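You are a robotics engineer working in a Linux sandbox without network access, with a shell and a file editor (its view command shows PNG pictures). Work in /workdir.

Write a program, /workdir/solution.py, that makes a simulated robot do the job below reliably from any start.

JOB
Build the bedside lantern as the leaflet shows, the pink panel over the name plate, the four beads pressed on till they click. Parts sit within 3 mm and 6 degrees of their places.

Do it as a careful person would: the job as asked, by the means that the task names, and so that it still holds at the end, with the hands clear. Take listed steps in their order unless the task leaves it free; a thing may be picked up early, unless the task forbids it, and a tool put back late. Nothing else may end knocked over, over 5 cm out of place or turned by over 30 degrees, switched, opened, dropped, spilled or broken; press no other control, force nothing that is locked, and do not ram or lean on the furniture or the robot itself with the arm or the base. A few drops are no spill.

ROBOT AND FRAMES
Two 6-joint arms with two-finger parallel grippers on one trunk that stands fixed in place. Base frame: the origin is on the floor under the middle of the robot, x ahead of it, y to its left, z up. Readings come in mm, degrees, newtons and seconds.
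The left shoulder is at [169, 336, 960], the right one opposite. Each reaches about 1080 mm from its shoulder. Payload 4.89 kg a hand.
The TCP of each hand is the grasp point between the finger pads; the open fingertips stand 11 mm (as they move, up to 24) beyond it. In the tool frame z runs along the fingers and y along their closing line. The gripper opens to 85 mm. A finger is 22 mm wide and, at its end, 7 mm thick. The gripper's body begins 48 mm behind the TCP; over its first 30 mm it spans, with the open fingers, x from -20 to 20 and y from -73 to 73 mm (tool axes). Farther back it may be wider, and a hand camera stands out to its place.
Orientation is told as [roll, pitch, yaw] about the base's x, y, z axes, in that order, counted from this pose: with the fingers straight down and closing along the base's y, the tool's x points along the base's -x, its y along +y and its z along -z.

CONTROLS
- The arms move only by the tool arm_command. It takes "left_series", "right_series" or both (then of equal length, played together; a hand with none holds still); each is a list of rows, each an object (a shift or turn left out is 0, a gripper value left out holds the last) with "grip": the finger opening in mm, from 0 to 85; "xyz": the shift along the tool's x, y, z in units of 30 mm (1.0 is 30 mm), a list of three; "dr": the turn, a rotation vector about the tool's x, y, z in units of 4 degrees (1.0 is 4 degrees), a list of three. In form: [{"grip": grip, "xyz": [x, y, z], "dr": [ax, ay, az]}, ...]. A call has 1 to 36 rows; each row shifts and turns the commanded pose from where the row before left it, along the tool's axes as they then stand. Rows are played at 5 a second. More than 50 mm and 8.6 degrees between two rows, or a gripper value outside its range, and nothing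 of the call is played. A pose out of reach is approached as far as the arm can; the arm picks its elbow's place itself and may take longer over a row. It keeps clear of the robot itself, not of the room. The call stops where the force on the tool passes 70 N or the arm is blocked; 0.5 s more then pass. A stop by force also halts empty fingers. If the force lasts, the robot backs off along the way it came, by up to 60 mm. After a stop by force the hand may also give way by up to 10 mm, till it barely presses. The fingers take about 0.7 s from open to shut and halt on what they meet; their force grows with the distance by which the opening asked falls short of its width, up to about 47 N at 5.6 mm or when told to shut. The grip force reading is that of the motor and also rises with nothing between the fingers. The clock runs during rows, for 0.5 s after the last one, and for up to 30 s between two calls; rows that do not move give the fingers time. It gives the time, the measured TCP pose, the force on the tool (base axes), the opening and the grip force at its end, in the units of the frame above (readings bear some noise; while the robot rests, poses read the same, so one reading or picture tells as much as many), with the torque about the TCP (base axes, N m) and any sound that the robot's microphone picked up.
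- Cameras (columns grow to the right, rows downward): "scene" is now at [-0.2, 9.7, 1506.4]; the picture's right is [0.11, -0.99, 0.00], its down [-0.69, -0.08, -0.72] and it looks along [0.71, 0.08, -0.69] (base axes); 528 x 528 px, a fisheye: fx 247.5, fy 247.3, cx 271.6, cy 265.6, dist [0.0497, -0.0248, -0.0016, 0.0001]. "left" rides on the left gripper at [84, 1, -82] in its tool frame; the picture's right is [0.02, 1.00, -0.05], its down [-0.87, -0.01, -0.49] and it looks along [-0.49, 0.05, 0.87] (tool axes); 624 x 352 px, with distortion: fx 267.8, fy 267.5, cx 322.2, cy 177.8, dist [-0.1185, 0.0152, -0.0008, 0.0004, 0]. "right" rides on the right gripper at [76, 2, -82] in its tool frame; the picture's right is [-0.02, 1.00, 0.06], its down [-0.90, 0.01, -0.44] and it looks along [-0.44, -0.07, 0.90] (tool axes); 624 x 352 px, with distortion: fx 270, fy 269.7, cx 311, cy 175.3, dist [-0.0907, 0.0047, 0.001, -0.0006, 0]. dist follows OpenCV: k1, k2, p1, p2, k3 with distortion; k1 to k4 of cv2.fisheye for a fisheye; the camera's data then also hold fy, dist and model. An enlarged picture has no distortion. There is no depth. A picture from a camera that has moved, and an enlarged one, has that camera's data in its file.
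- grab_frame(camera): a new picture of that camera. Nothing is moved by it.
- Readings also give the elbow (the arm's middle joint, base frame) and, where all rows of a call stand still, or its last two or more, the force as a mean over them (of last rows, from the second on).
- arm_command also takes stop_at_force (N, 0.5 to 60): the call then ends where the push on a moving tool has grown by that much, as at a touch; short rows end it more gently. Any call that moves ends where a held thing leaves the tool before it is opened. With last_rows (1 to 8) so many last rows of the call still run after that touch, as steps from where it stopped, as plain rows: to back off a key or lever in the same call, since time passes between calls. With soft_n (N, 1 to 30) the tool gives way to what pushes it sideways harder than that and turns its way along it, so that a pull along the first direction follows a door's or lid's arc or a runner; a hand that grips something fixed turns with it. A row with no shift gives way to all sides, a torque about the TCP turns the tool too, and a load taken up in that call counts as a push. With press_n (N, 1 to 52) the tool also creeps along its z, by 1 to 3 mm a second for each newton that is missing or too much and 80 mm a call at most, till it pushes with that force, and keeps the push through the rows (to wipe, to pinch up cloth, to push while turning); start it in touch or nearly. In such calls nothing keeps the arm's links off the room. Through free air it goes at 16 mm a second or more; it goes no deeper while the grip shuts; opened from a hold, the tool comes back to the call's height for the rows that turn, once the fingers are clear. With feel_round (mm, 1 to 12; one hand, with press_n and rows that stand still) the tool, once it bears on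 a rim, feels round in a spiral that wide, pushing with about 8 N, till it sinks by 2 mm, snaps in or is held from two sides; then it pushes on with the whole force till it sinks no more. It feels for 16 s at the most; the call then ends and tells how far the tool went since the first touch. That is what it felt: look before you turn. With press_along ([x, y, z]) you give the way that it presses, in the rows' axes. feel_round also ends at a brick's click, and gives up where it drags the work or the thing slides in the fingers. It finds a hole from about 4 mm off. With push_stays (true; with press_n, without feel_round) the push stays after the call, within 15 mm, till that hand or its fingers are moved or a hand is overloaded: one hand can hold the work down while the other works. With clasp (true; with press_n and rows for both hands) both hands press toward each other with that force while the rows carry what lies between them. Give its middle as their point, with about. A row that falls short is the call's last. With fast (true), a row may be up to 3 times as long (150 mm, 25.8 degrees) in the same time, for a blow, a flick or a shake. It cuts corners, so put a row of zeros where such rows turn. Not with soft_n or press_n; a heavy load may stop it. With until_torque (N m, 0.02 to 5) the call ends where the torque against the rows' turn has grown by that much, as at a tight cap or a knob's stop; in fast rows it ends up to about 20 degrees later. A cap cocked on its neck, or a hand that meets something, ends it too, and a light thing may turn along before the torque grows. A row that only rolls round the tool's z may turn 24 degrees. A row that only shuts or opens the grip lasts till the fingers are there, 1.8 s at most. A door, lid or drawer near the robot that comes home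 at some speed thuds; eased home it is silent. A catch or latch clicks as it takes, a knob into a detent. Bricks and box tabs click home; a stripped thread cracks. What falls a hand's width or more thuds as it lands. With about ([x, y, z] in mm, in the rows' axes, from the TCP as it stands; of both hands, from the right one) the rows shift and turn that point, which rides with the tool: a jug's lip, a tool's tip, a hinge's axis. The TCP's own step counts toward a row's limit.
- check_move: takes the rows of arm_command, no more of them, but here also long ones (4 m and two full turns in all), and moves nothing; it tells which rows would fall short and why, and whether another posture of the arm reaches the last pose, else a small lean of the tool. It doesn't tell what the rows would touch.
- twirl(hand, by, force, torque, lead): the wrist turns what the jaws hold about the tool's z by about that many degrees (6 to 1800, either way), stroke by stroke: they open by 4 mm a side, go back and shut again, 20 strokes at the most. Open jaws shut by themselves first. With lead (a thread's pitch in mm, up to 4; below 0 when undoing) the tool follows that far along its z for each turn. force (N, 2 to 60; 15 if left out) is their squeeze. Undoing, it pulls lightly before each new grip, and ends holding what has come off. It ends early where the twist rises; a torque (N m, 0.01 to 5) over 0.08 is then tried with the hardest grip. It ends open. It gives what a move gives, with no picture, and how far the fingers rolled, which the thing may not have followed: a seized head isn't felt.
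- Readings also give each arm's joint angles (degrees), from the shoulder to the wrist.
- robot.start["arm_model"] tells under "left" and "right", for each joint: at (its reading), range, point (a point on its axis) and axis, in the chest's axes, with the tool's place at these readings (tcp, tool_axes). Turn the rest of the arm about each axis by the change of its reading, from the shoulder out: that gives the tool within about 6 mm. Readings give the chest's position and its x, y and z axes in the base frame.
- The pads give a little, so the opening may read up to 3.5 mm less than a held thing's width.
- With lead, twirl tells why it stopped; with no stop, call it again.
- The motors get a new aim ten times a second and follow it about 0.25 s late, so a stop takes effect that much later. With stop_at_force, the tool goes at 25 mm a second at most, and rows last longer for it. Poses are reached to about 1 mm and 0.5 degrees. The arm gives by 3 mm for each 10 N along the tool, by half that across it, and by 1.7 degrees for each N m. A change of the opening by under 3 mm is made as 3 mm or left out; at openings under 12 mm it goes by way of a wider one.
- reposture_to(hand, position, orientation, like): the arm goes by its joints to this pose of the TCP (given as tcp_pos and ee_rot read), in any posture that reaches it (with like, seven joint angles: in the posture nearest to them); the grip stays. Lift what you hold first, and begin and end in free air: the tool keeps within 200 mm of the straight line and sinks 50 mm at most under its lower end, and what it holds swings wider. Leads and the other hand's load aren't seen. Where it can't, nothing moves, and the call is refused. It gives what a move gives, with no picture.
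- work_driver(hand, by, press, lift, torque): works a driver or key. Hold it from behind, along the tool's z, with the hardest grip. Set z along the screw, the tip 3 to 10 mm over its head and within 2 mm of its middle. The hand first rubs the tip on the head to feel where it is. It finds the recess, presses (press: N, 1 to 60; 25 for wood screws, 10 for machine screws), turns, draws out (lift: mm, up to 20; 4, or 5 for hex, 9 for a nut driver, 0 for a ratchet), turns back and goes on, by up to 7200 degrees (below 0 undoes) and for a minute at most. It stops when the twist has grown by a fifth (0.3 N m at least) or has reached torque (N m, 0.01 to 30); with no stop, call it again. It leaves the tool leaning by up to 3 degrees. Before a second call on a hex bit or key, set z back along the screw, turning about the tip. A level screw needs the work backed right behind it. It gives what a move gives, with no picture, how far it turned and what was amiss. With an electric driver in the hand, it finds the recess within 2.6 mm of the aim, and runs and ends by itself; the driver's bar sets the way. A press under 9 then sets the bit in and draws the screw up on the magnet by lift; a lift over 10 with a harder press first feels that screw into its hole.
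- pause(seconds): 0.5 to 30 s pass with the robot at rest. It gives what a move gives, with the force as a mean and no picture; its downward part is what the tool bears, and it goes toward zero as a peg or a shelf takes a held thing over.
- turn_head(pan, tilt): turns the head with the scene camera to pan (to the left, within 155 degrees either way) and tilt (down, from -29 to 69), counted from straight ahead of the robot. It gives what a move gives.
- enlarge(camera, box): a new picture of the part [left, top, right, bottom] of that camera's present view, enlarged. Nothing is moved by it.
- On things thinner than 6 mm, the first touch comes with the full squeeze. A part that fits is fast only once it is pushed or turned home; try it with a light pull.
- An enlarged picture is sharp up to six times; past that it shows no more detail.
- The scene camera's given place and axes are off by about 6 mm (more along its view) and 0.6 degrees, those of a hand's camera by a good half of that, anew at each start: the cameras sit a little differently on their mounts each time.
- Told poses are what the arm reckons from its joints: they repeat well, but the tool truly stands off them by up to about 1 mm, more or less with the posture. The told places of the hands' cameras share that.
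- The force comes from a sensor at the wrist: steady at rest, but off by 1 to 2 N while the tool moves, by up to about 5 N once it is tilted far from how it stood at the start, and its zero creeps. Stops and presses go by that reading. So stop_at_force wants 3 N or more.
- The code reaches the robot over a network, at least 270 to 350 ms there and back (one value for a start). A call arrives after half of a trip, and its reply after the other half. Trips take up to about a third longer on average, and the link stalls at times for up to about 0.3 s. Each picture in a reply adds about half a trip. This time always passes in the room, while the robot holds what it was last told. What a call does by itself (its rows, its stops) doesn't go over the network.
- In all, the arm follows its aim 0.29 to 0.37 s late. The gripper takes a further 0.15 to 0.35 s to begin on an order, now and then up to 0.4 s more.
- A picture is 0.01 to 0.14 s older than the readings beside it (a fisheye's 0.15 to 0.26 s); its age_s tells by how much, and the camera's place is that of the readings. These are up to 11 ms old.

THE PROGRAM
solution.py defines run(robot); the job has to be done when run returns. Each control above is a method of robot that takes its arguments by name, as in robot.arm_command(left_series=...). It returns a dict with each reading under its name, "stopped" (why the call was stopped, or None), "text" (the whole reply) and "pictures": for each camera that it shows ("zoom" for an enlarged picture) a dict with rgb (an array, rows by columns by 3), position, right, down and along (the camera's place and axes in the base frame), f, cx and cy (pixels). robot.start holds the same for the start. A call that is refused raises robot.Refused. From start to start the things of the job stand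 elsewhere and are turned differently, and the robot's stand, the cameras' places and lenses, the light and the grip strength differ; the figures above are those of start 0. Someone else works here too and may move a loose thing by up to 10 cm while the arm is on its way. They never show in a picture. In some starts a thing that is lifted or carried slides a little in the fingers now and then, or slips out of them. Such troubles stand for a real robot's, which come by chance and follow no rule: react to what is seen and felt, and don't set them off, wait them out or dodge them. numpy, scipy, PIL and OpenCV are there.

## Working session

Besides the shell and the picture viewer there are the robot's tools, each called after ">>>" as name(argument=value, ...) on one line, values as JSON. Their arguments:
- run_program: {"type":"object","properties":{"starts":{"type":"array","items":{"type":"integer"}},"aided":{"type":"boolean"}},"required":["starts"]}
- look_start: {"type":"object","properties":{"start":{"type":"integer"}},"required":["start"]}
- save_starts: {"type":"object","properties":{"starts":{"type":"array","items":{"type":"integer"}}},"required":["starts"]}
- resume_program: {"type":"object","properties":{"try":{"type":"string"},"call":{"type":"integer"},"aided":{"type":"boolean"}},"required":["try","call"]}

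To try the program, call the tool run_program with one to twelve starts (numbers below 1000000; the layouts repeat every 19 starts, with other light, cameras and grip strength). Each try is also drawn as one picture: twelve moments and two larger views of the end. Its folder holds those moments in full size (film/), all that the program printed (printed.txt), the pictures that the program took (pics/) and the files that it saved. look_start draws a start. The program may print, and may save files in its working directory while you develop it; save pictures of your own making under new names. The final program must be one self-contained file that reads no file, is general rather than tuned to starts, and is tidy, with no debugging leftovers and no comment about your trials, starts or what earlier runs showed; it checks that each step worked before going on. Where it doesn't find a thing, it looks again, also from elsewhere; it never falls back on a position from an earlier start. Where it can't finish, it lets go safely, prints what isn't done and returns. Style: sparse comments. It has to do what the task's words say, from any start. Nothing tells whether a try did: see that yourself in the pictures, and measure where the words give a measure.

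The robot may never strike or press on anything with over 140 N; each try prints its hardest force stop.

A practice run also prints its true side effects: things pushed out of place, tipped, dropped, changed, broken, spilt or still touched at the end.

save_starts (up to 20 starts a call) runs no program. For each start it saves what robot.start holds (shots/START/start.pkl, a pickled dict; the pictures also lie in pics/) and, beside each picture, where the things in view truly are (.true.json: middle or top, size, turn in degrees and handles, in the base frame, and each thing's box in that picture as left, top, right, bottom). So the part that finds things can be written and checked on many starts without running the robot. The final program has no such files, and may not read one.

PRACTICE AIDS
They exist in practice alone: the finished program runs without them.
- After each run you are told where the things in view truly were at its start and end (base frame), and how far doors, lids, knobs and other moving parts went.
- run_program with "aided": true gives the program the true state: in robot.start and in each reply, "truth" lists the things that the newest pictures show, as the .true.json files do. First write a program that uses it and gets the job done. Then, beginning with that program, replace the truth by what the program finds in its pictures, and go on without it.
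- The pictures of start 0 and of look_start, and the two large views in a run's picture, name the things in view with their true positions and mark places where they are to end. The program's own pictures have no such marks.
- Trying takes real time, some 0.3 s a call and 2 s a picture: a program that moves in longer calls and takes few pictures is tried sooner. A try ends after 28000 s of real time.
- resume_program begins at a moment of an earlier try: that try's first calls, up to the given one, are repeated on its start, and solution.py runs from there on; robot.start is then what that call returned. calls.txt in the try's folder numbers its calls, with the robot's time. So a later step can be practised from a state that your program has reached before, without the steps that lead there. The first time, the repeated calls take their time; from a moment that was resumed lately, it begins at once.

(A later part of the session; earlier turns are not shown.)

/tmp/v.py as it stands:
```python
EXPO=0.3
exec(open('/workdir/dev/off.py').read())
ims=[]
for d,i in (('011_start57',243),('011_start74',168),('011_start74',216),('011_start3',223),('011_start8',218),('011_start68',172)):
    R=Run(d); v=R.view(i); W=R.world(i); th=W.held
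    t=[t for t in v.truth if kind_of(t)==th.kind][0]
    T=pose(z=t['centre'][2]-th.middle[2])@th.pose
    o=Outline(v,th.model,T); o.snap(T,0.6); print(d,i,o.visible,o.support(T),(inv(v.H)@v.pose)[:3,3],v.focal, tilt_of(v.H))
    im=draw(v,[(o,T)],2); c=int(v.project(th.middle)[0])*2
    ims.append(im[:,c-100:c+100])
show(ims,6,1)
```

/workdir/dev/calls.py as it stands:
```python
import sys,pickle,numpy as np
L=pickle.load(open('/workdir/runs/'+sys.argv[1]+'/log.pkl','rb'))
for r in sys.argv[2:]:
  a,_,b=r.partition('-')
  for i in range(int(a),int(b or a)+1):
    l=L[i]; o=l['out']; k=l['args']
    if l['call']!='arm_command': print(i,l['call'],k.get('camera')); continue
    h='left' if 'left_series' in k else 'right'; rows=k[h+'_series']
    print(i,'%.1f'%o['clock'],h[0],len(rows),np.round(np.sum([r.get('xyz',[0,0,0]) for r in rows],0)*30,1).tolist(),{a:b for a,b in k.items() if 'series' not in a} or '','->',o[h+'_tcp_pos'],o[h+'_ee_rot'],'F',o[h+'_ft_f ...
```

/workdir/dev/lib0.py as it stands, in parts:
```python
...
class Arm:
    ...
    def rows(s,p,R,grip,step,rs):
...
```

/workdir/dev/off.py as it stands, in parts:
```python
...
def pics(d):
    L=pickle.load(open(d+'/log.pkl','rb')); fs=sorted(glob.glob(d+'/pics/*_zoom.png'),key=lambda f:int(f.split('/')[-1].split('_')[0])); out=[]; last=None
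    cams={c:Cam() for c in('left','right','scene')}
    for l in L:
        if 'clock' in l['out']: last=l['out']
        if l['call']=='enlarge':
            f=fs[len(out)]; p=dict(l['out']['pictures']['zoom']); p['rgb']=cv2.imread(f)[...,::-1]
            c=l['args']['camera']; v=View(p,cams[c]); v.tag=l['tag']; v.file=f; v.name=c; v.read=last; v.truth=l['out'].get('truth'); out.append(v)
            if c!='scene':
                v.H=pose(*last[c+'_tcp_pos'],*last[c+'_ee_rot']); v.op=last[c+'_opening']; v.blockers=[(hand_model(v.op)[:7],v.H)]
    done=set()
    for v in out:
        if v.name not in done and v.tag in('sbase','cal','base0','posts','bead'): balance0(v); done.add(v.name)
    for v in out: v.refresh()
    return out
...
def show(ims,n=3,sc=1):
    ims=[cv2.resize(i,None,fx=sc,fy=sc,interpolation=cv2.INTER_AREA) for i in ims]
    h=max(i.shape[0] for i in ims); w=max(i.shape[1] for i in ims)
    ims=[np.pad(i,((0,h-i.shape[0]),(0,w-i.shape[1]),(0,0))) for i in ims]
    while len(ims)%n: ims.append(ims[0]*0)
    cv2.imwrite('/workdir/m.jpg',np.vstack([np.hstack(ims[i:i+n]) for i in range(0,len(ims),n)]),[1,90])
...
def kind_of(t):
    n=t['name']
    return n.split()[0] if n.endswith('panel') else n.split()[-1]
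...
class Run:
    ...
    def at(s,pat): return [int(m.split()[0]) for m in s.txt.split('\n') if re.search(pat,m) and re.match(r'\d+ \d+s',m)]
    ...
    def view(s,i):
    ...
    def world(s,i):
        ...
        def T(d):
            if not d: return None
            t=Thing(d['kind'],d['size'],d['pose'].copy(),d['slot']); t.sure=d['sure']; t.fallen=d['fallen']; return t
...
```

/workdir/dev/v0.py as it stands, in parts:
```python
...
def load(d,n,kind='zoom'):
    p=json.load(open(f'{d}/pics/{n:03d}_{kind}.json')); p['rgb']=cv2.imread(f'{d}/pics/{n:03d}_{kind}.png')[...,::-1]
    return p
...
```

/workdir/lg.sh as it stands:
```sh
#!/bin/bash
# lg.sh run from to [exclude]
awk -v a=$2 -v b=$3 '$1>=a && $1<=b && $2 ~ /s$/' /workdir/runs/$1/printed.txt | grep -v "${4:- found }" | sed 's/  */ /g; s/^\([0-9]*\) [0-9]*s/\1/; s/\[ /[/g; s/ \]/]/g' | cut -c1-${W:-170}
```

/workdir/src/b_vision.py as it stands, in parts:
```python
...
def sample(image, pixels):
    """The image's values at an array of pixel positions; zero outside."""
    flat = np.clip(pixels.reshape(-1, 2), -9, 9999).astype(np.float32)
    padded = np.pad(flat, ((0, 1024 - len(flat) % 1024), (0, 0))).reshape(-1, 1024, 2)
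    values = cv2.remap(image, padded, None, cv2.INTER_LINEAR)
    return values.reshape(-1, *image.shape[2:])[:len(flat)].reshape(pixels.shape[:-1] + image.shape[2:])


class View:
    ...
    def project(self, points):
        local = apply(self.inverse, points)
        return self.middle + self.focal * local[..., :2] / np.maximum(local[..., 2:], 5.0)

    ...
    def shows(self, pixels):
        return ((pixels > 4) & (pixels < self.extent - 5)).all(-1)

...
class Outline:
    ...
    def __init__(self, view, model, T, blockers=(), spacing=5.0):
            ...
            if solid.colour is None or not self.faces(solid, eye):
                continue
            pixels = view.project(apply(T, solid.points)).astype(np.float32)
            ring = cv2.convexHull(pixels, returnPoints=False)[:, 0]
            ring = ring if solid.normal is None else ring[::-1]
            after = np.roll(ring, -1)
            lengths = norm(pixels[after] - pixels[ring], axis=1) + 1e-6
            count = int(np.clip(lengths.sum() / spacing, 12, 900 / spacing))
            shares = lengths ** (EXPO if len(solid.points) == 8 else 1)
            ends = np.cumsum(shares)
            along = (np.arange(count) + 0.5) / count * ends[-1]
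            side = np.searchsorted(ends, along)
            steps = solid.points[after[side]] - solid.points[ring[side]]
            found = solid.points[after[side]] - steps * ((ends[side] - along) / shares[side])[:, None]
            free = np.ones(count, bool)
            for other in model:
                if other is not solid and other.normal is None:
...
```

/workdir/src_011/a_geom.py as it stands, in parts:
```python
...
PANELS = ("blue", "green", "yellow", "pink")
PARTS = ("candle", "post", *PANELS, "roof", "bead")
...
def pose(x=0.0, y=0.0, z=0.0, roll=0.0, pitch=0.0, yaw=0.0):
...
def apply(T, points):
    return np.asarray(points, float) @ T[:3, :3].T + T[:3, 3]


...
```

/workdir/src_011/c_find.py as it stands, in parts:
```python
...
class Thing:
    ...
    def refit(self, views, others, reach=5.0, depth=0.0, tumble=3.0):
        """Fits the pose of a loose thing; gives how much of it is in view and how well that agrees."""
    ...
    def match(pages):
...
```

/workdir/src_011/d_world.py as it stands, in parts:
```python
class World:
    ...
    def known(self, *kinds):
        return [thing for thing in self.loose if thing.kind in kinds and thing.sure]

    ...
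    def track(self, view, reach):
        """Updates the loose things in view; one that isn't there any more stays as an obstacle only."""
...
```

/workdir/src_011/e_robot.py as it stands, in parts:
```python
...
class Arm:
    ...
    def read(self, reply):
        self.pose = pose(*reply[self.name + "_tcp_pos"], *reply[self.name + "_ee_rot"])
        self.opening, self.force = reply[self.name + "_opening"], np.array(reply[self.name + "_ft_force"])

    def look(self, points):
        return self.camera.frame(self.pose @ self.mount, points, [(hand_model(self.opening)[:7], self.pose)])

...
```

View /workdir/m.jpg

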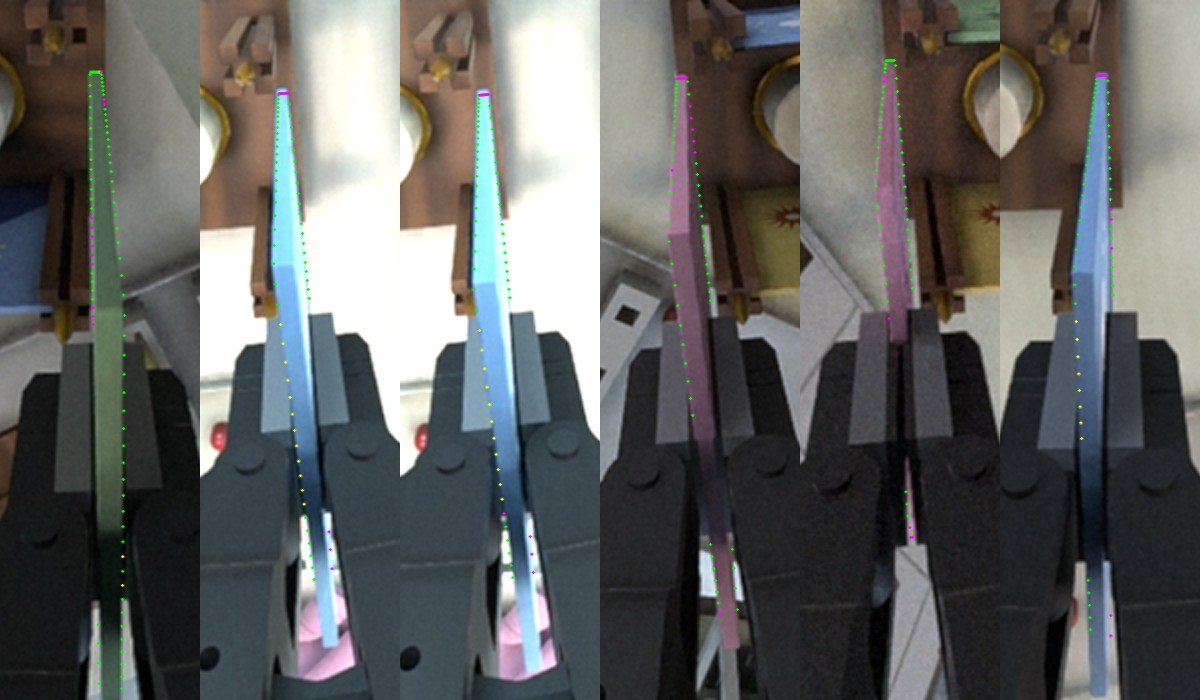

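```bash
cd /workdir && sed -i 's/(EXPO if len(solid.points) == 8 else 1)/(0.4 if len(solid.points) == 8 else 1)/' src/b_vision.py && sed -i 's/hand_model(self.opening)\[:7\]/hand_model(self.opening)[:6]/' src/e_robot.py && sed -i 's/hand_model(v.op)\[:7\]/hand_model(v.op)[:6]/g' dev/off.py && cat > dev/t19.py <<'E'
exec(open('/workdir/dev/off.py').read())
def trace(*a,**k): pass
kinds=sys.argv[1].split(',') if len(sys.argv)>1 else PARTS
E={};ims=[]
for d in sorted(glob.glob('runs/01[1-9]*')):
    R=Run(d[5:]); S=R.at(r's +seen ')
    for line in R.txt.split('\n'):
        m=re.match(r'(\d+) \d+s fetch (\w+) \w+ cost \S+ \[(.*?)\]',line)
        if not m or m[2] not in kinds: continue
        f=int(m[1]); s=[i for i in S if f<i<f+9][:1]
        if not s: continue
        a,b=[j for j in R.files if f<j<=s[0]][-2:]
        W=R.world(a); P=np.array(m[3].split(),float); th=min([t for t in W.loose if t.kind==m[2]],key=lambda t:norm(t.pose[:3,3]-P))
        va,vb=R.view(a),R.view(b)
        c=[t for t in vb.truth if kind_of(t)==th.kind]; t=min(c,key=lambda t:norm(t['centre']-th.middle))
        e=lambda:vb.H[:3,:3].T@(th.middle-t['centre'])
        e0=e(); W.track(va,8); e1=e(); th.refit([va,vb],W.things,4,1.5); e2=e(); _,sup=th.refit([vb],W.things,1,0,.5); e3=e()
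        E.setdefault('panel' if th.kind in PANELS else th.kind,[]).append(np.r_[e0,e1,e2,e3])
        if max(map(norm,(e0,e1,e2,e3)))>3: print(d[5:],a,b,th.kind,e0.round(1),e1.round(1),e2.round(1),e3.round(1),'%.2f'%sup)
for k,e in E.items(): e=np.array(e); print(k,len(e),'median',np.median(e,0),'\n  mad',np.median(abs(e-np.median(e,0)),0)*1.48)
E
time python3 dev/t19.py blue,green,yellow,pink; python3 ov.py 2 0.9 011_start7 192 194 011_start72 218 220
```

```text
011_start28 198 200 blue [-0.7  3.   0.4] [-0.3 -0.4  0.2] [-0.  -0.3  0.3] [ 0.1 -0.3  0.3] 1.00
011_start3 179 181 blue [-0.1  3.7  0.9] [-0.1 -0.   0.8] [ 0.  -0.1  1. ] [ 0.1 -0.   1. ] 0.96
011_start57 234 236 green [-4.2  1.1 -0.4] [-0.1 -1.1 -0.4] [-0.7 -0.9  1.3] [-0.7 -0.6  1.3] 0.92
011_start59 161 163 blue [-0.2  4.3  1.3] [ 0.3 -0.9  1.1] [-0.  -1.   2.1] [ 0.  -1.1  2.1] 1.00
011_start7 193 195 yellow [ 0.7  0.5 -0. ] [ 8.9  0.6 -0. ] [ 7.1 -0.2  1.1] [ 6.9 -0.3  1.1] 0.63
011_start72 161 163 green [ 0.3 -0.5  0.9] [ 2.7 -1.3  1. ] [ 0.6 -0.2  1.1] [ 0.6 -0.2  1.1] 0.96
011_start72 219 221 pink [-0.8 -0.1  0.9] [9.2 0.3 0.9] [ 9.5 -0.1  1.9] [ 9.6 -0.2  1.9] 0.75
011_start74 207 209 blue [ 1.4 -0.7 -8.6] [ 1.8  0.5 -8.6] [ 0.3 -0.1 -5.7] [ 0.9 -0.2 -5.7] 0.85
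011_start74 227 229 green [0.6 3.4 0.5] [ 1.2 -0.3  0.3] [ 0.3 -0.3 -0.2] [ 0.3 -0.2 -0.2] 0.85
011_start75 203 205 yellow [ 6.6 -5.3  1.2] [ 0.3 -0.1  1.4] [ 0.  -0.4  2. ] [ 0.1 -0.4  2. ] 0.97
panel 47 median [-0.05 -0.12  0.81 -0.05 -0.37  0.76  0.03 -0.24  0.97  0.07 -0.22  0.97] 
  mad [0.56 0.89 0.66 0.38 0.57 0.66 0.51 0.34 0.7  0.54 0.29 0.69]
real	0m7.979s
user	0m7.988s
sys	0m0.128s
```

View /workdir/m.jpg

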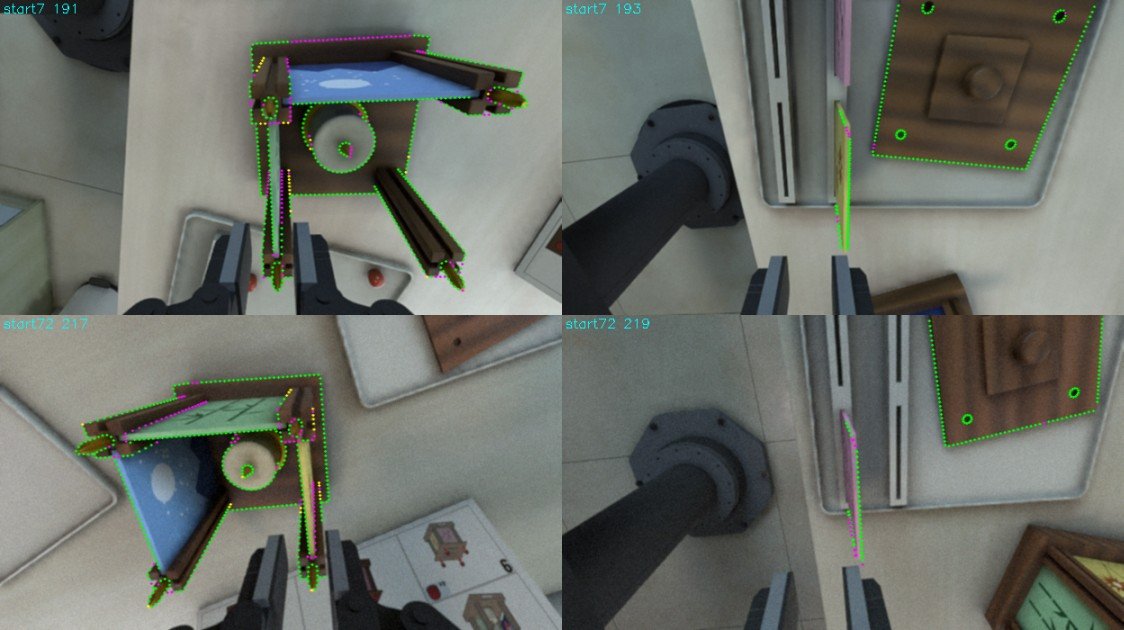

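```bash
cd /workdir && grep -H -E "^[0-9]+ [0-9]+s (SLIPPED|SET DOWN)" runs/*/printed.txt | cut -c1-140; ./lg.sh 011_start67 205 216; python3 dev/calls.py 011_start67 212-216;  ./lg.sh 011_start68 172 200| grep -v lantern; ./lg.sh 011_start72 227 262 | grep -v "lantern\|says"
```

```text
runs/011_start67/printed.txt:215 485s SLIPPED yellow [ 686.3  161.1 1027.3]
runs/011_start68/printed.txt:217 469s SLIPPED yellow [ 627.1   81.5 1016.8]
runs/011_start7/printed.txt:276 642s SET DOWN roof [667.27 218.72 739.5 ] [-0. -0.  1.]
runs/011_start7/printed.txt:297 692s SET DOWN roof [667.57 218.86 739.43] [ 0. -0.  1.]
runs/011_start72/printed.txt:253 586s SET DOWN pink [506.63 209.08 753.64] [ 0.04 -0.    1.  ]
runs/011_start74/printed.txt:200 450s SET DOWN blue [763.78 197.57 754.6 ] [-0.04  0.01  1.  ]
206 lantern 0.81 [-0.32 -0.3 0.03 0. 0. 0.07] ba0.4/0.86 ca0.8/0.93 po0.8/0.85 po0.9/0.59 po0.9/0.65 po0.9/0.88 bl0.4/1.00 gr0.3/1.00
206 placed [-0. -0.04 0.] tilt 0.1 | err [0.36 0.22 -0.04] tilt 0
206 fetch yellow left cost 1 [472.76 415.45 737.81] yaw 100 lean 2/0
210 seen [472.37 415.49 738.65] [2.63 -0.03 0.] 1.00 | err [1.04 -0.06 1.61] tilt 3
215 says ['heard: thud', 'stopped in row 26 (left hand): the held thing left the tool; the commanded pose is now the measured one']
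215 SLIPPED yellow [686.3 161.1 1027.3]
212 472.0 l 12 [-0.3, -0.5, 53.0] {'stop_at_force': 5} -> [476.4, 416.2, 836.7] [2.7, -0.1, 100.0] F [-0.2, 0.2, 0.5] op 18.9 
213 474.2 l 2 [0, 0, 0]  -> [476.5, 416.2, 836.8] [2.7, -0.1, 100.0] F [-0.1, 0.2, 0.5] op 3.1 
214 476.3 l 5 [0.1, 0.4, -30.0]  -> [477.5, 416.3, 868.1] [2.7, -0.1, 100.0] F [0.0, 0.6, 1.4] op 3.1 
215 484.6 l 33 [-117.3, -192.5, -143.7]  -> [686.3, 161.1, 1027.3] [-0.4, -0.1, -62.7] F [-0.1, 0.4, 0.5] op 0.0 stopped in row 26 
216 486.4 l 4 [-0.1, -0.4, -60.0]  -> [686.1, 161.0, 1087.7] [-0.3, -0.2, -62.6] F [0.2, 0.4, -0.3] op 0.0 
172 held [0.62 -0.55 -5.77] [0.07 -0.26 -0.2] 0.87/0.88 | err [-1.27 -0.14 -5.24] tilt 0
174 aimed [-0.39 -0.05 110.8] | err [0.19 0.51 0.13] tilt 0
177 inserted short -6.2 [0.5 -2.1 2.4]
177 RETRY blue -6.2
180 held [-0.33 0.42 1.09] [0.07 0.32 -0.1] 0.93/0.93 | err [-0.84 -0.25 -4.74] tilt 0
183 aimed [-0.18 -0.15 111.19] | err [0.81 0.78 0.14] tilt 0
186 inserted short -4.8 [-0.2 -1.3 4.8]
190 placed [-0. -0.08 0.] tilt 0.2 | err [-0.68 0.09 0.75] tilt 0
190 fetch green left cost 15 [665.66 74.99 756.07] yaw -101 lean 2/0
194 seen [665.55 74.07 756.29] [2.73 -0.09 0.] 1.00 | err [-0.01 0.6 0.51] tilt 3
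199 held [-0.06 -0.19 1.01] [-0.03 0.05 -0.14] 1.01/1.01 | err [-0.59 -0.35 1.56] tilt 1
227 held [0.72 0.36 1.16] [0.07 -0.36 -0.06] 0.84/0.84 | err [-2.68 -9.59 2.4] tilt 0
229 aimed [-0.3 1.3 140.38] | err [-0.79 -0.33 0.35] tilt 0
230 FEEL ROUND pink 140.1
231 inserted short 139.1 [-0.4 -0.5 7.7]
231 RETRY pink 139.1
234 held [-0.56 0.29 0.08] [0.04 0.44 0.05] 0.83/0.83 | err [-2.83 -9.78 2.38] tilt 2
236 aimed [-0.32 0.2 139.84] | err [-0.45 -0.13 0.38] tilt 0
237 FEEL ROUND pink 139.5
238 inserted short 138.2 [-0.2 -0.8 8.1]
238 RETRY pink 138.2
241 held [-1.19 -0.28 1.11] [-0.06 0.84 0.09] 0.78/0.78 | err [-3.2 -9.18 3.19] tilt 3
243 aimed [-0.56 0.93 139.98] | err [-0.79 -0.13 0.34] tilt 0
244 FEEL ROUND pink 139.7
245 inserted short 137.4 [-0.6 -0.6 6.6]
245 RETRY pink 137.4
248 held [-10.51 -1.53 -35.17] [-0.18 4.47 0.21] 0.73/0.77 | err [-2.42 -5.27 -33.01] tilt 4
250 aimed [0.45 0.36 124.] | err [-0.49 -0.1 0.35] tilt 0
252 inserted short 86.9 [-0.2 0.1 0.7]
252 RETRY pink 86.9
253 SET DOWN pink [506.63 209.08 753.64] [0.04 -0. 1.]
257 SETBACK pink it doesn't go into its place
257 fetch pink left cost 12 [506.79 209.33 745.85] yaw -94 lean 2/0
259 SETBACK pink it isn't where it was seen
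```

```bash
cd /workdir && python3 - <<'E'
import pickle,glob,numpy as np
for d in sorted(glob.glob('runs/*')):
    try: L=pickle.load(open(d+'/log.pkl','rb'))
    except Exception as e: continue
    g=0; ev=[]
    for i,l in enumerate(L):
        o=l['out']
        if l['call']=='arm_command':
            k=l['args']; h='left' if 'left_series' in k else 'right'; rows=k[h+'_series']
            if len(rows)<=3 and rows[0].get('grip')==0 and o[h+'_opening']>1: g+=1; t0=o['clock']
            if 'left the tool' in str(o.get('stopped')): ev.append((i,'grasp',g,'dt %.1f'%(o['clock']-t0),o[h+'_tcp_pos']))
    print(d,len(L),'grasps',g,ev)
E
```

```text
Traceback (most recent call last):
  File "<stdin>", line 9, in <module>
KeyError: 'right_series'
```

```bash
cd /workdir && python3 - <<'E'
import pickle,glob,numpy as np
for d in sorted(glob.glob('runs/*')):
    try: L=pickle.load(open(d+'/log.pkl','rb'))
    except Exception as e: continue
    g=0; ev=[]
    for i,l in enumerate(L):
        o=l['out']
        if l['call']=='arm_command' and any('series' in a for a in l['args']):
            k=l['args']; h='left' if 'left_series' in k else 'right'; rows=k[h+'_series']
            if len(rows)<=3 and rows[0].get('grip')==0 and o[h+'_opening']>1: g+=1; t0=o['clock']
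            if 'left the tool' in str(o.get('stopped')): ev.append((i,'grasp',g,'dt %.1f'%(o['clock']-t0),o[h+'_tcp_pos']))
    print(d[5:],len(L),'grasps',g,ev,end=' | ')
E
grep -il "slipped\|left the tool" runs/00*/printed.txt runs/010*/printed.txt
```

```text
004_start4 60 grasps 0 [] | 005_start4 201 grasps 0 [] | 006_start20 40 grasps 0 [] | 006_start21 40 grasps 0 [] | 006_start22 40 grasps 0 [] | 006_start23 40 grasps 0 [] | 006_start24 40 grasps 0 [] | 006_start25 40 grasps 0 [] | 006_start27 40 grasps 0 [] | 006_start28 40 grasps 0 [] | 006_start38 40 grasps 0 [] | 006_start45 40 grasps 0 [] | 007_start0 193 grasps 1 [(75, 'grasp', 1, 'dt 4.0', [876.2, -155.7, 911.1])] | 007_start1 55 grasps 0 [] | 007_start6 47 grasps 0 [] | 008_start1 290 grasps 8 [] | 008_start12 357 grasps 13 [] | 008_start13 325 grasps 14 [] | 008_start14 351 grasps 14 [] | 008_start16 383 grasps 15 [(185, 'grasp', 7, 'dt 1.7', [737.0, 276.6, 877.5])] | 008_start6 302 grasps 11 [] | 010_start3 207 grasps 6 [] | 010_start7 57 grasps 0 [] | 010_start8 334 grasps 11 [] | 011_start28 367 grasps 14 [] | 011_start3 347 grasps 14 [] | 011_start57 410 grasps 14 [] | 011_start59 351 grasps 14 [] | 011_start62 349 grasps 14 [] | 011_start67 230 grasps 8 [(215, 'grasp', 8, 'dt 10.4', [686.3, 161.1, 1027.3])] | 011_start68 232 grasps 8 [(217, 'grasp', 8, 'dt 4.4', [627.1, 81.5, 1016.8])] | 011_start7 305 grasps 11 [] | 011_start72 273 grasps 9 [] | 011_start74 388 grasps 15 [] | 011_start75 354 grasps 14 [] | 011_start8 338 grasps 14 [] | runs/007_start0/printed.txt
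runs/008_start16/printed.txt
```

```bash
cd /workdir && python3 dev/t18.py blue,green,yellow,pink > /tmp/a.txt & cd /workdir; python3 /tmp/v.py; wait; cat /tmp/a.txt; python3 - <<'E'
import pickle,numpy as np
L=pickle.load(open('/workdir/runs/011_start57/log.pkl','rb'))
l=L[243]; print(l['args'],{k:v for k,v in l['out']['pictures']['zoom'].items()}); print(L[0]['out']['pictures']['left']); print(L[0]['out']['arm_model'])
E
```

```text
011_start57 243 0.6394557823129252 0.8462711804090662 [-85.3   -2.14  83.18] 330.5 0.19999999999981224
011_start74 168 0.7964601769911505 0.8072789953814612 [-82.93   3.74  87.19] 282.5 0.3000000000005263
011_start74 216 0.8050847457627118 0.749292599841168 [-83.     3.74  87.39] 283.7 0.2236067069308983
011_start3 223 0.7155172413793104 0.734091083687472 [-76.99   3.91  81.47] 288.8 0.19999999999981224
011_start8 218 0.6185567010309279 0.920690497259299 [-72.99   4.33  78.9 ] 308.7 0.19999999999981224
011_start68 172 0.626984126984127 0.7529616208770608 [-82.23   4.86  89.31] 341.0 0.10000000000019954
011_start3 223 pink before [-0.4  0.5 -6.6] tilt 0 after [ 0.2  0.7 -1.1]
011_start57 243 green before [ 0.3  0.1 -0.4] tilt 0 after [-0.7  0.3  7. ]
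011_start7 201 yellow before [-6.8  0.5 -1.4] tilt 1 after [-4.7  1.3 13.1]
011_start72 227 pink before [-9.6 -0.3 -1.2] tilt 0 after [-9.9 -0.6 -2.5]
011_start74 216 blue before [-1.1 -0.2  4.9] tilt 0 after [-0.8 -0.1  3.7]
011_start74 274 pink before [-0.7 -0.1 -0.4] tilt 0 after [-0.2 -0.5 -5. ]
011_start8 218 pink before [  0.6  -0.1 -26.4] tilt 0 after [-0.6  0.3 10.4]
panel 45 median [-0.29  0.02 -0.68 -0.15  0.02 -0.99] mad [0.84 0.4  0.72 0.59 0.46 0.64]
{'camera': 'left', 'box': [85, 123, 490, 352]} {'position': array([ 673.8,  -39.8, 1101.2]), 'right': array([-0.8861,  0.4609,  0.0484]), 'down': array([0.447 , 0.8225, 0.3517]), 'along': array([ 0.1223,  0.3333, -0.9349]), 'f': 330.5, 'cx': 348.0, 'cy': 83.3, 'age_s': 0.035}
{'position': array([ 447.8,  275.1, 1069. ]), 'right': array([0.0073, 0.9989, 0.046 ]), 'down': array([ 0.936 , -0.023 ,  0.3512]), 'along': array([ 0.3519,  0.0404, -0.9352]), 'f': 225.3, 'cx': 309.8, 'cy': 177.2, 'fy': 225.2, 'dist': array([-0.0686,  0.0278,  0.0001,  0.0018,  0.    ]), 'model': 'radial', 'age_s': 0.046}
{'left': {'at': [0.73, 1.84, 0.0, 111.75, 113.68, 89.94, 0.69], 'range': [[-170.0, 170.0], [-95.0, 112.0], [0.0, 0.0], [2.0, 164.0], [-66.0, 273.0], [-170.0, 170.0], [-175.0, 175.0]], 'point': [[60.0, 420.0, 0.0], [58.2, 282.0, 0.0], [58.2, 282.0, 0.0], [73.6, 412.8, 424.8], [432.8, 408.2, 267.9], [431.2, 281.2, 267.9], [531.3, 279.8, 168.1]], 'axis': [[0.0, 0.0, -1.0], [0.0128, 0.9999, 0.0], [0.0, 0.0, 0.0], [0.0128, 0.9999, 0.0], [-0.0128, -0.9999, 0.0], [0.9999, -0.0128, 0.0016], [-0.0015, 0.0011, 1.0]], 'slides': [False, False, False, False, False, False, False], 'tcp': [531.5, 279.7, 26.0], 'tool_axes': [[-1.0, 0.0007, -0.0015], [0.0007, 1.0, -0.0011], [0.0015, -0.0011, -1.0]]}, 'right': {'at': [0.19, 14.27, 0.0, 88.53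, 102.83, 89.96, 0.22], 'range': [[-170.0, 170.0], [-95.0, 112.0], [0.0, 0.0], [2.0, 164.0], [-66.0, 273.0], [-170.0, 170.0], [-175.0, 175.0]], 'point': [[60.0, -420.0, 0.0], [59.5, -282.0, 0.0], [59.5, -282.0, 0.0], [164.7, -412.7, 411.9], [547.0, -411.4, 325.0], [546.6, -284.4, 325.0], [646.6, -284.0, 225.1]], 'axis': [[0.0, 0.0, 1.0], [-0.0033, 1.0, 0.0], [0.0, 0.0, 0.0], [-0.0033, 1.0, 0.0], [0.0033, -1.0, 0.0], [-1.0, -0.0033, -0.0006], [0.0006, 0.0006, -1.0]], 'slides': [False, False, False, False, False, False, False], 'tcp': [646.7, -283.9, 83.1], 'tool_axes': [[-1.0, 0.0005, -0.0006], [0.0005, 1.0, 0.0006], [0.0006, 0.0006, -1.0]]}}
```

View /workdir/m.jpg

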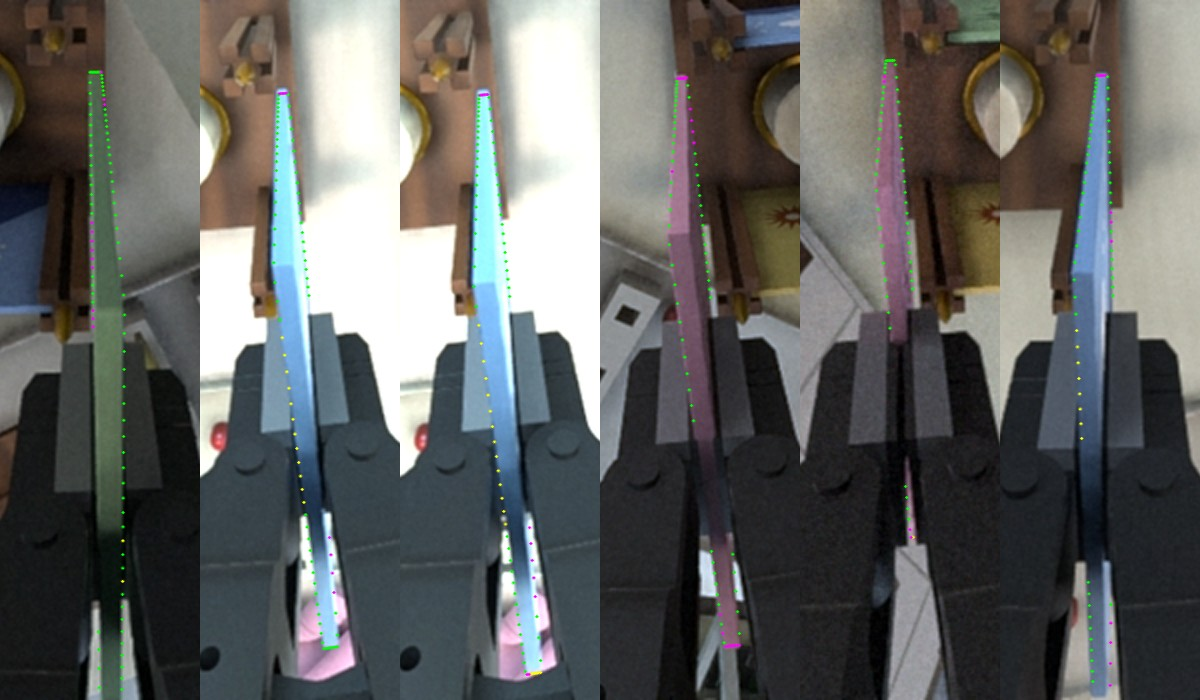

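```bash
cd /workdir && cat > /tmp/v.py <<'E'
exec(open('/workdir/dev/off.py').read())
ims=[]
for d in ('011_start57','011_start74','011_start3','011_start8','011_start28','011_start62'):
    R=Run(d); best={}
    for i in R.files:
        l=R.L[i]
        if 'world' not in l or l['args']['camera']=='scene': continue
        W=R.world(i); eye=l['out']['pictures']['zoom']['position']; v=None
        for th in W.known(*PANELS):
            e=apply(inv(th.pose),eye)-(0,0,56); sc=abs(e[1])/norm(e)
            if sc>best.get(th.kind,(0.3,))[0]:
                v=v or R.view(i)
                if v.shows(v.project(th.points)).all(): best[th.kind]=(sc,v,th,e[1])
    for k in PANELS:
        if k not in best: ims.append(np.zeros((226,170,3),np.uint8)); continue
        sc,v,th,e=best[k]; g=np.array([[(x,0,z) for x in np.linspace(-42.7,42.7,170)*-np.sign(e)] for z in np.linspace(112.8,0,226)])*th.size
        ims.append(sample(v.rgb,v.project(apply(th.pose,g)))[...,::-1].clip(0,255).astype(np.uint8))
show(ims,8,0.9)
E
python3 /tmp/v.py
```

```text
(no output)
```

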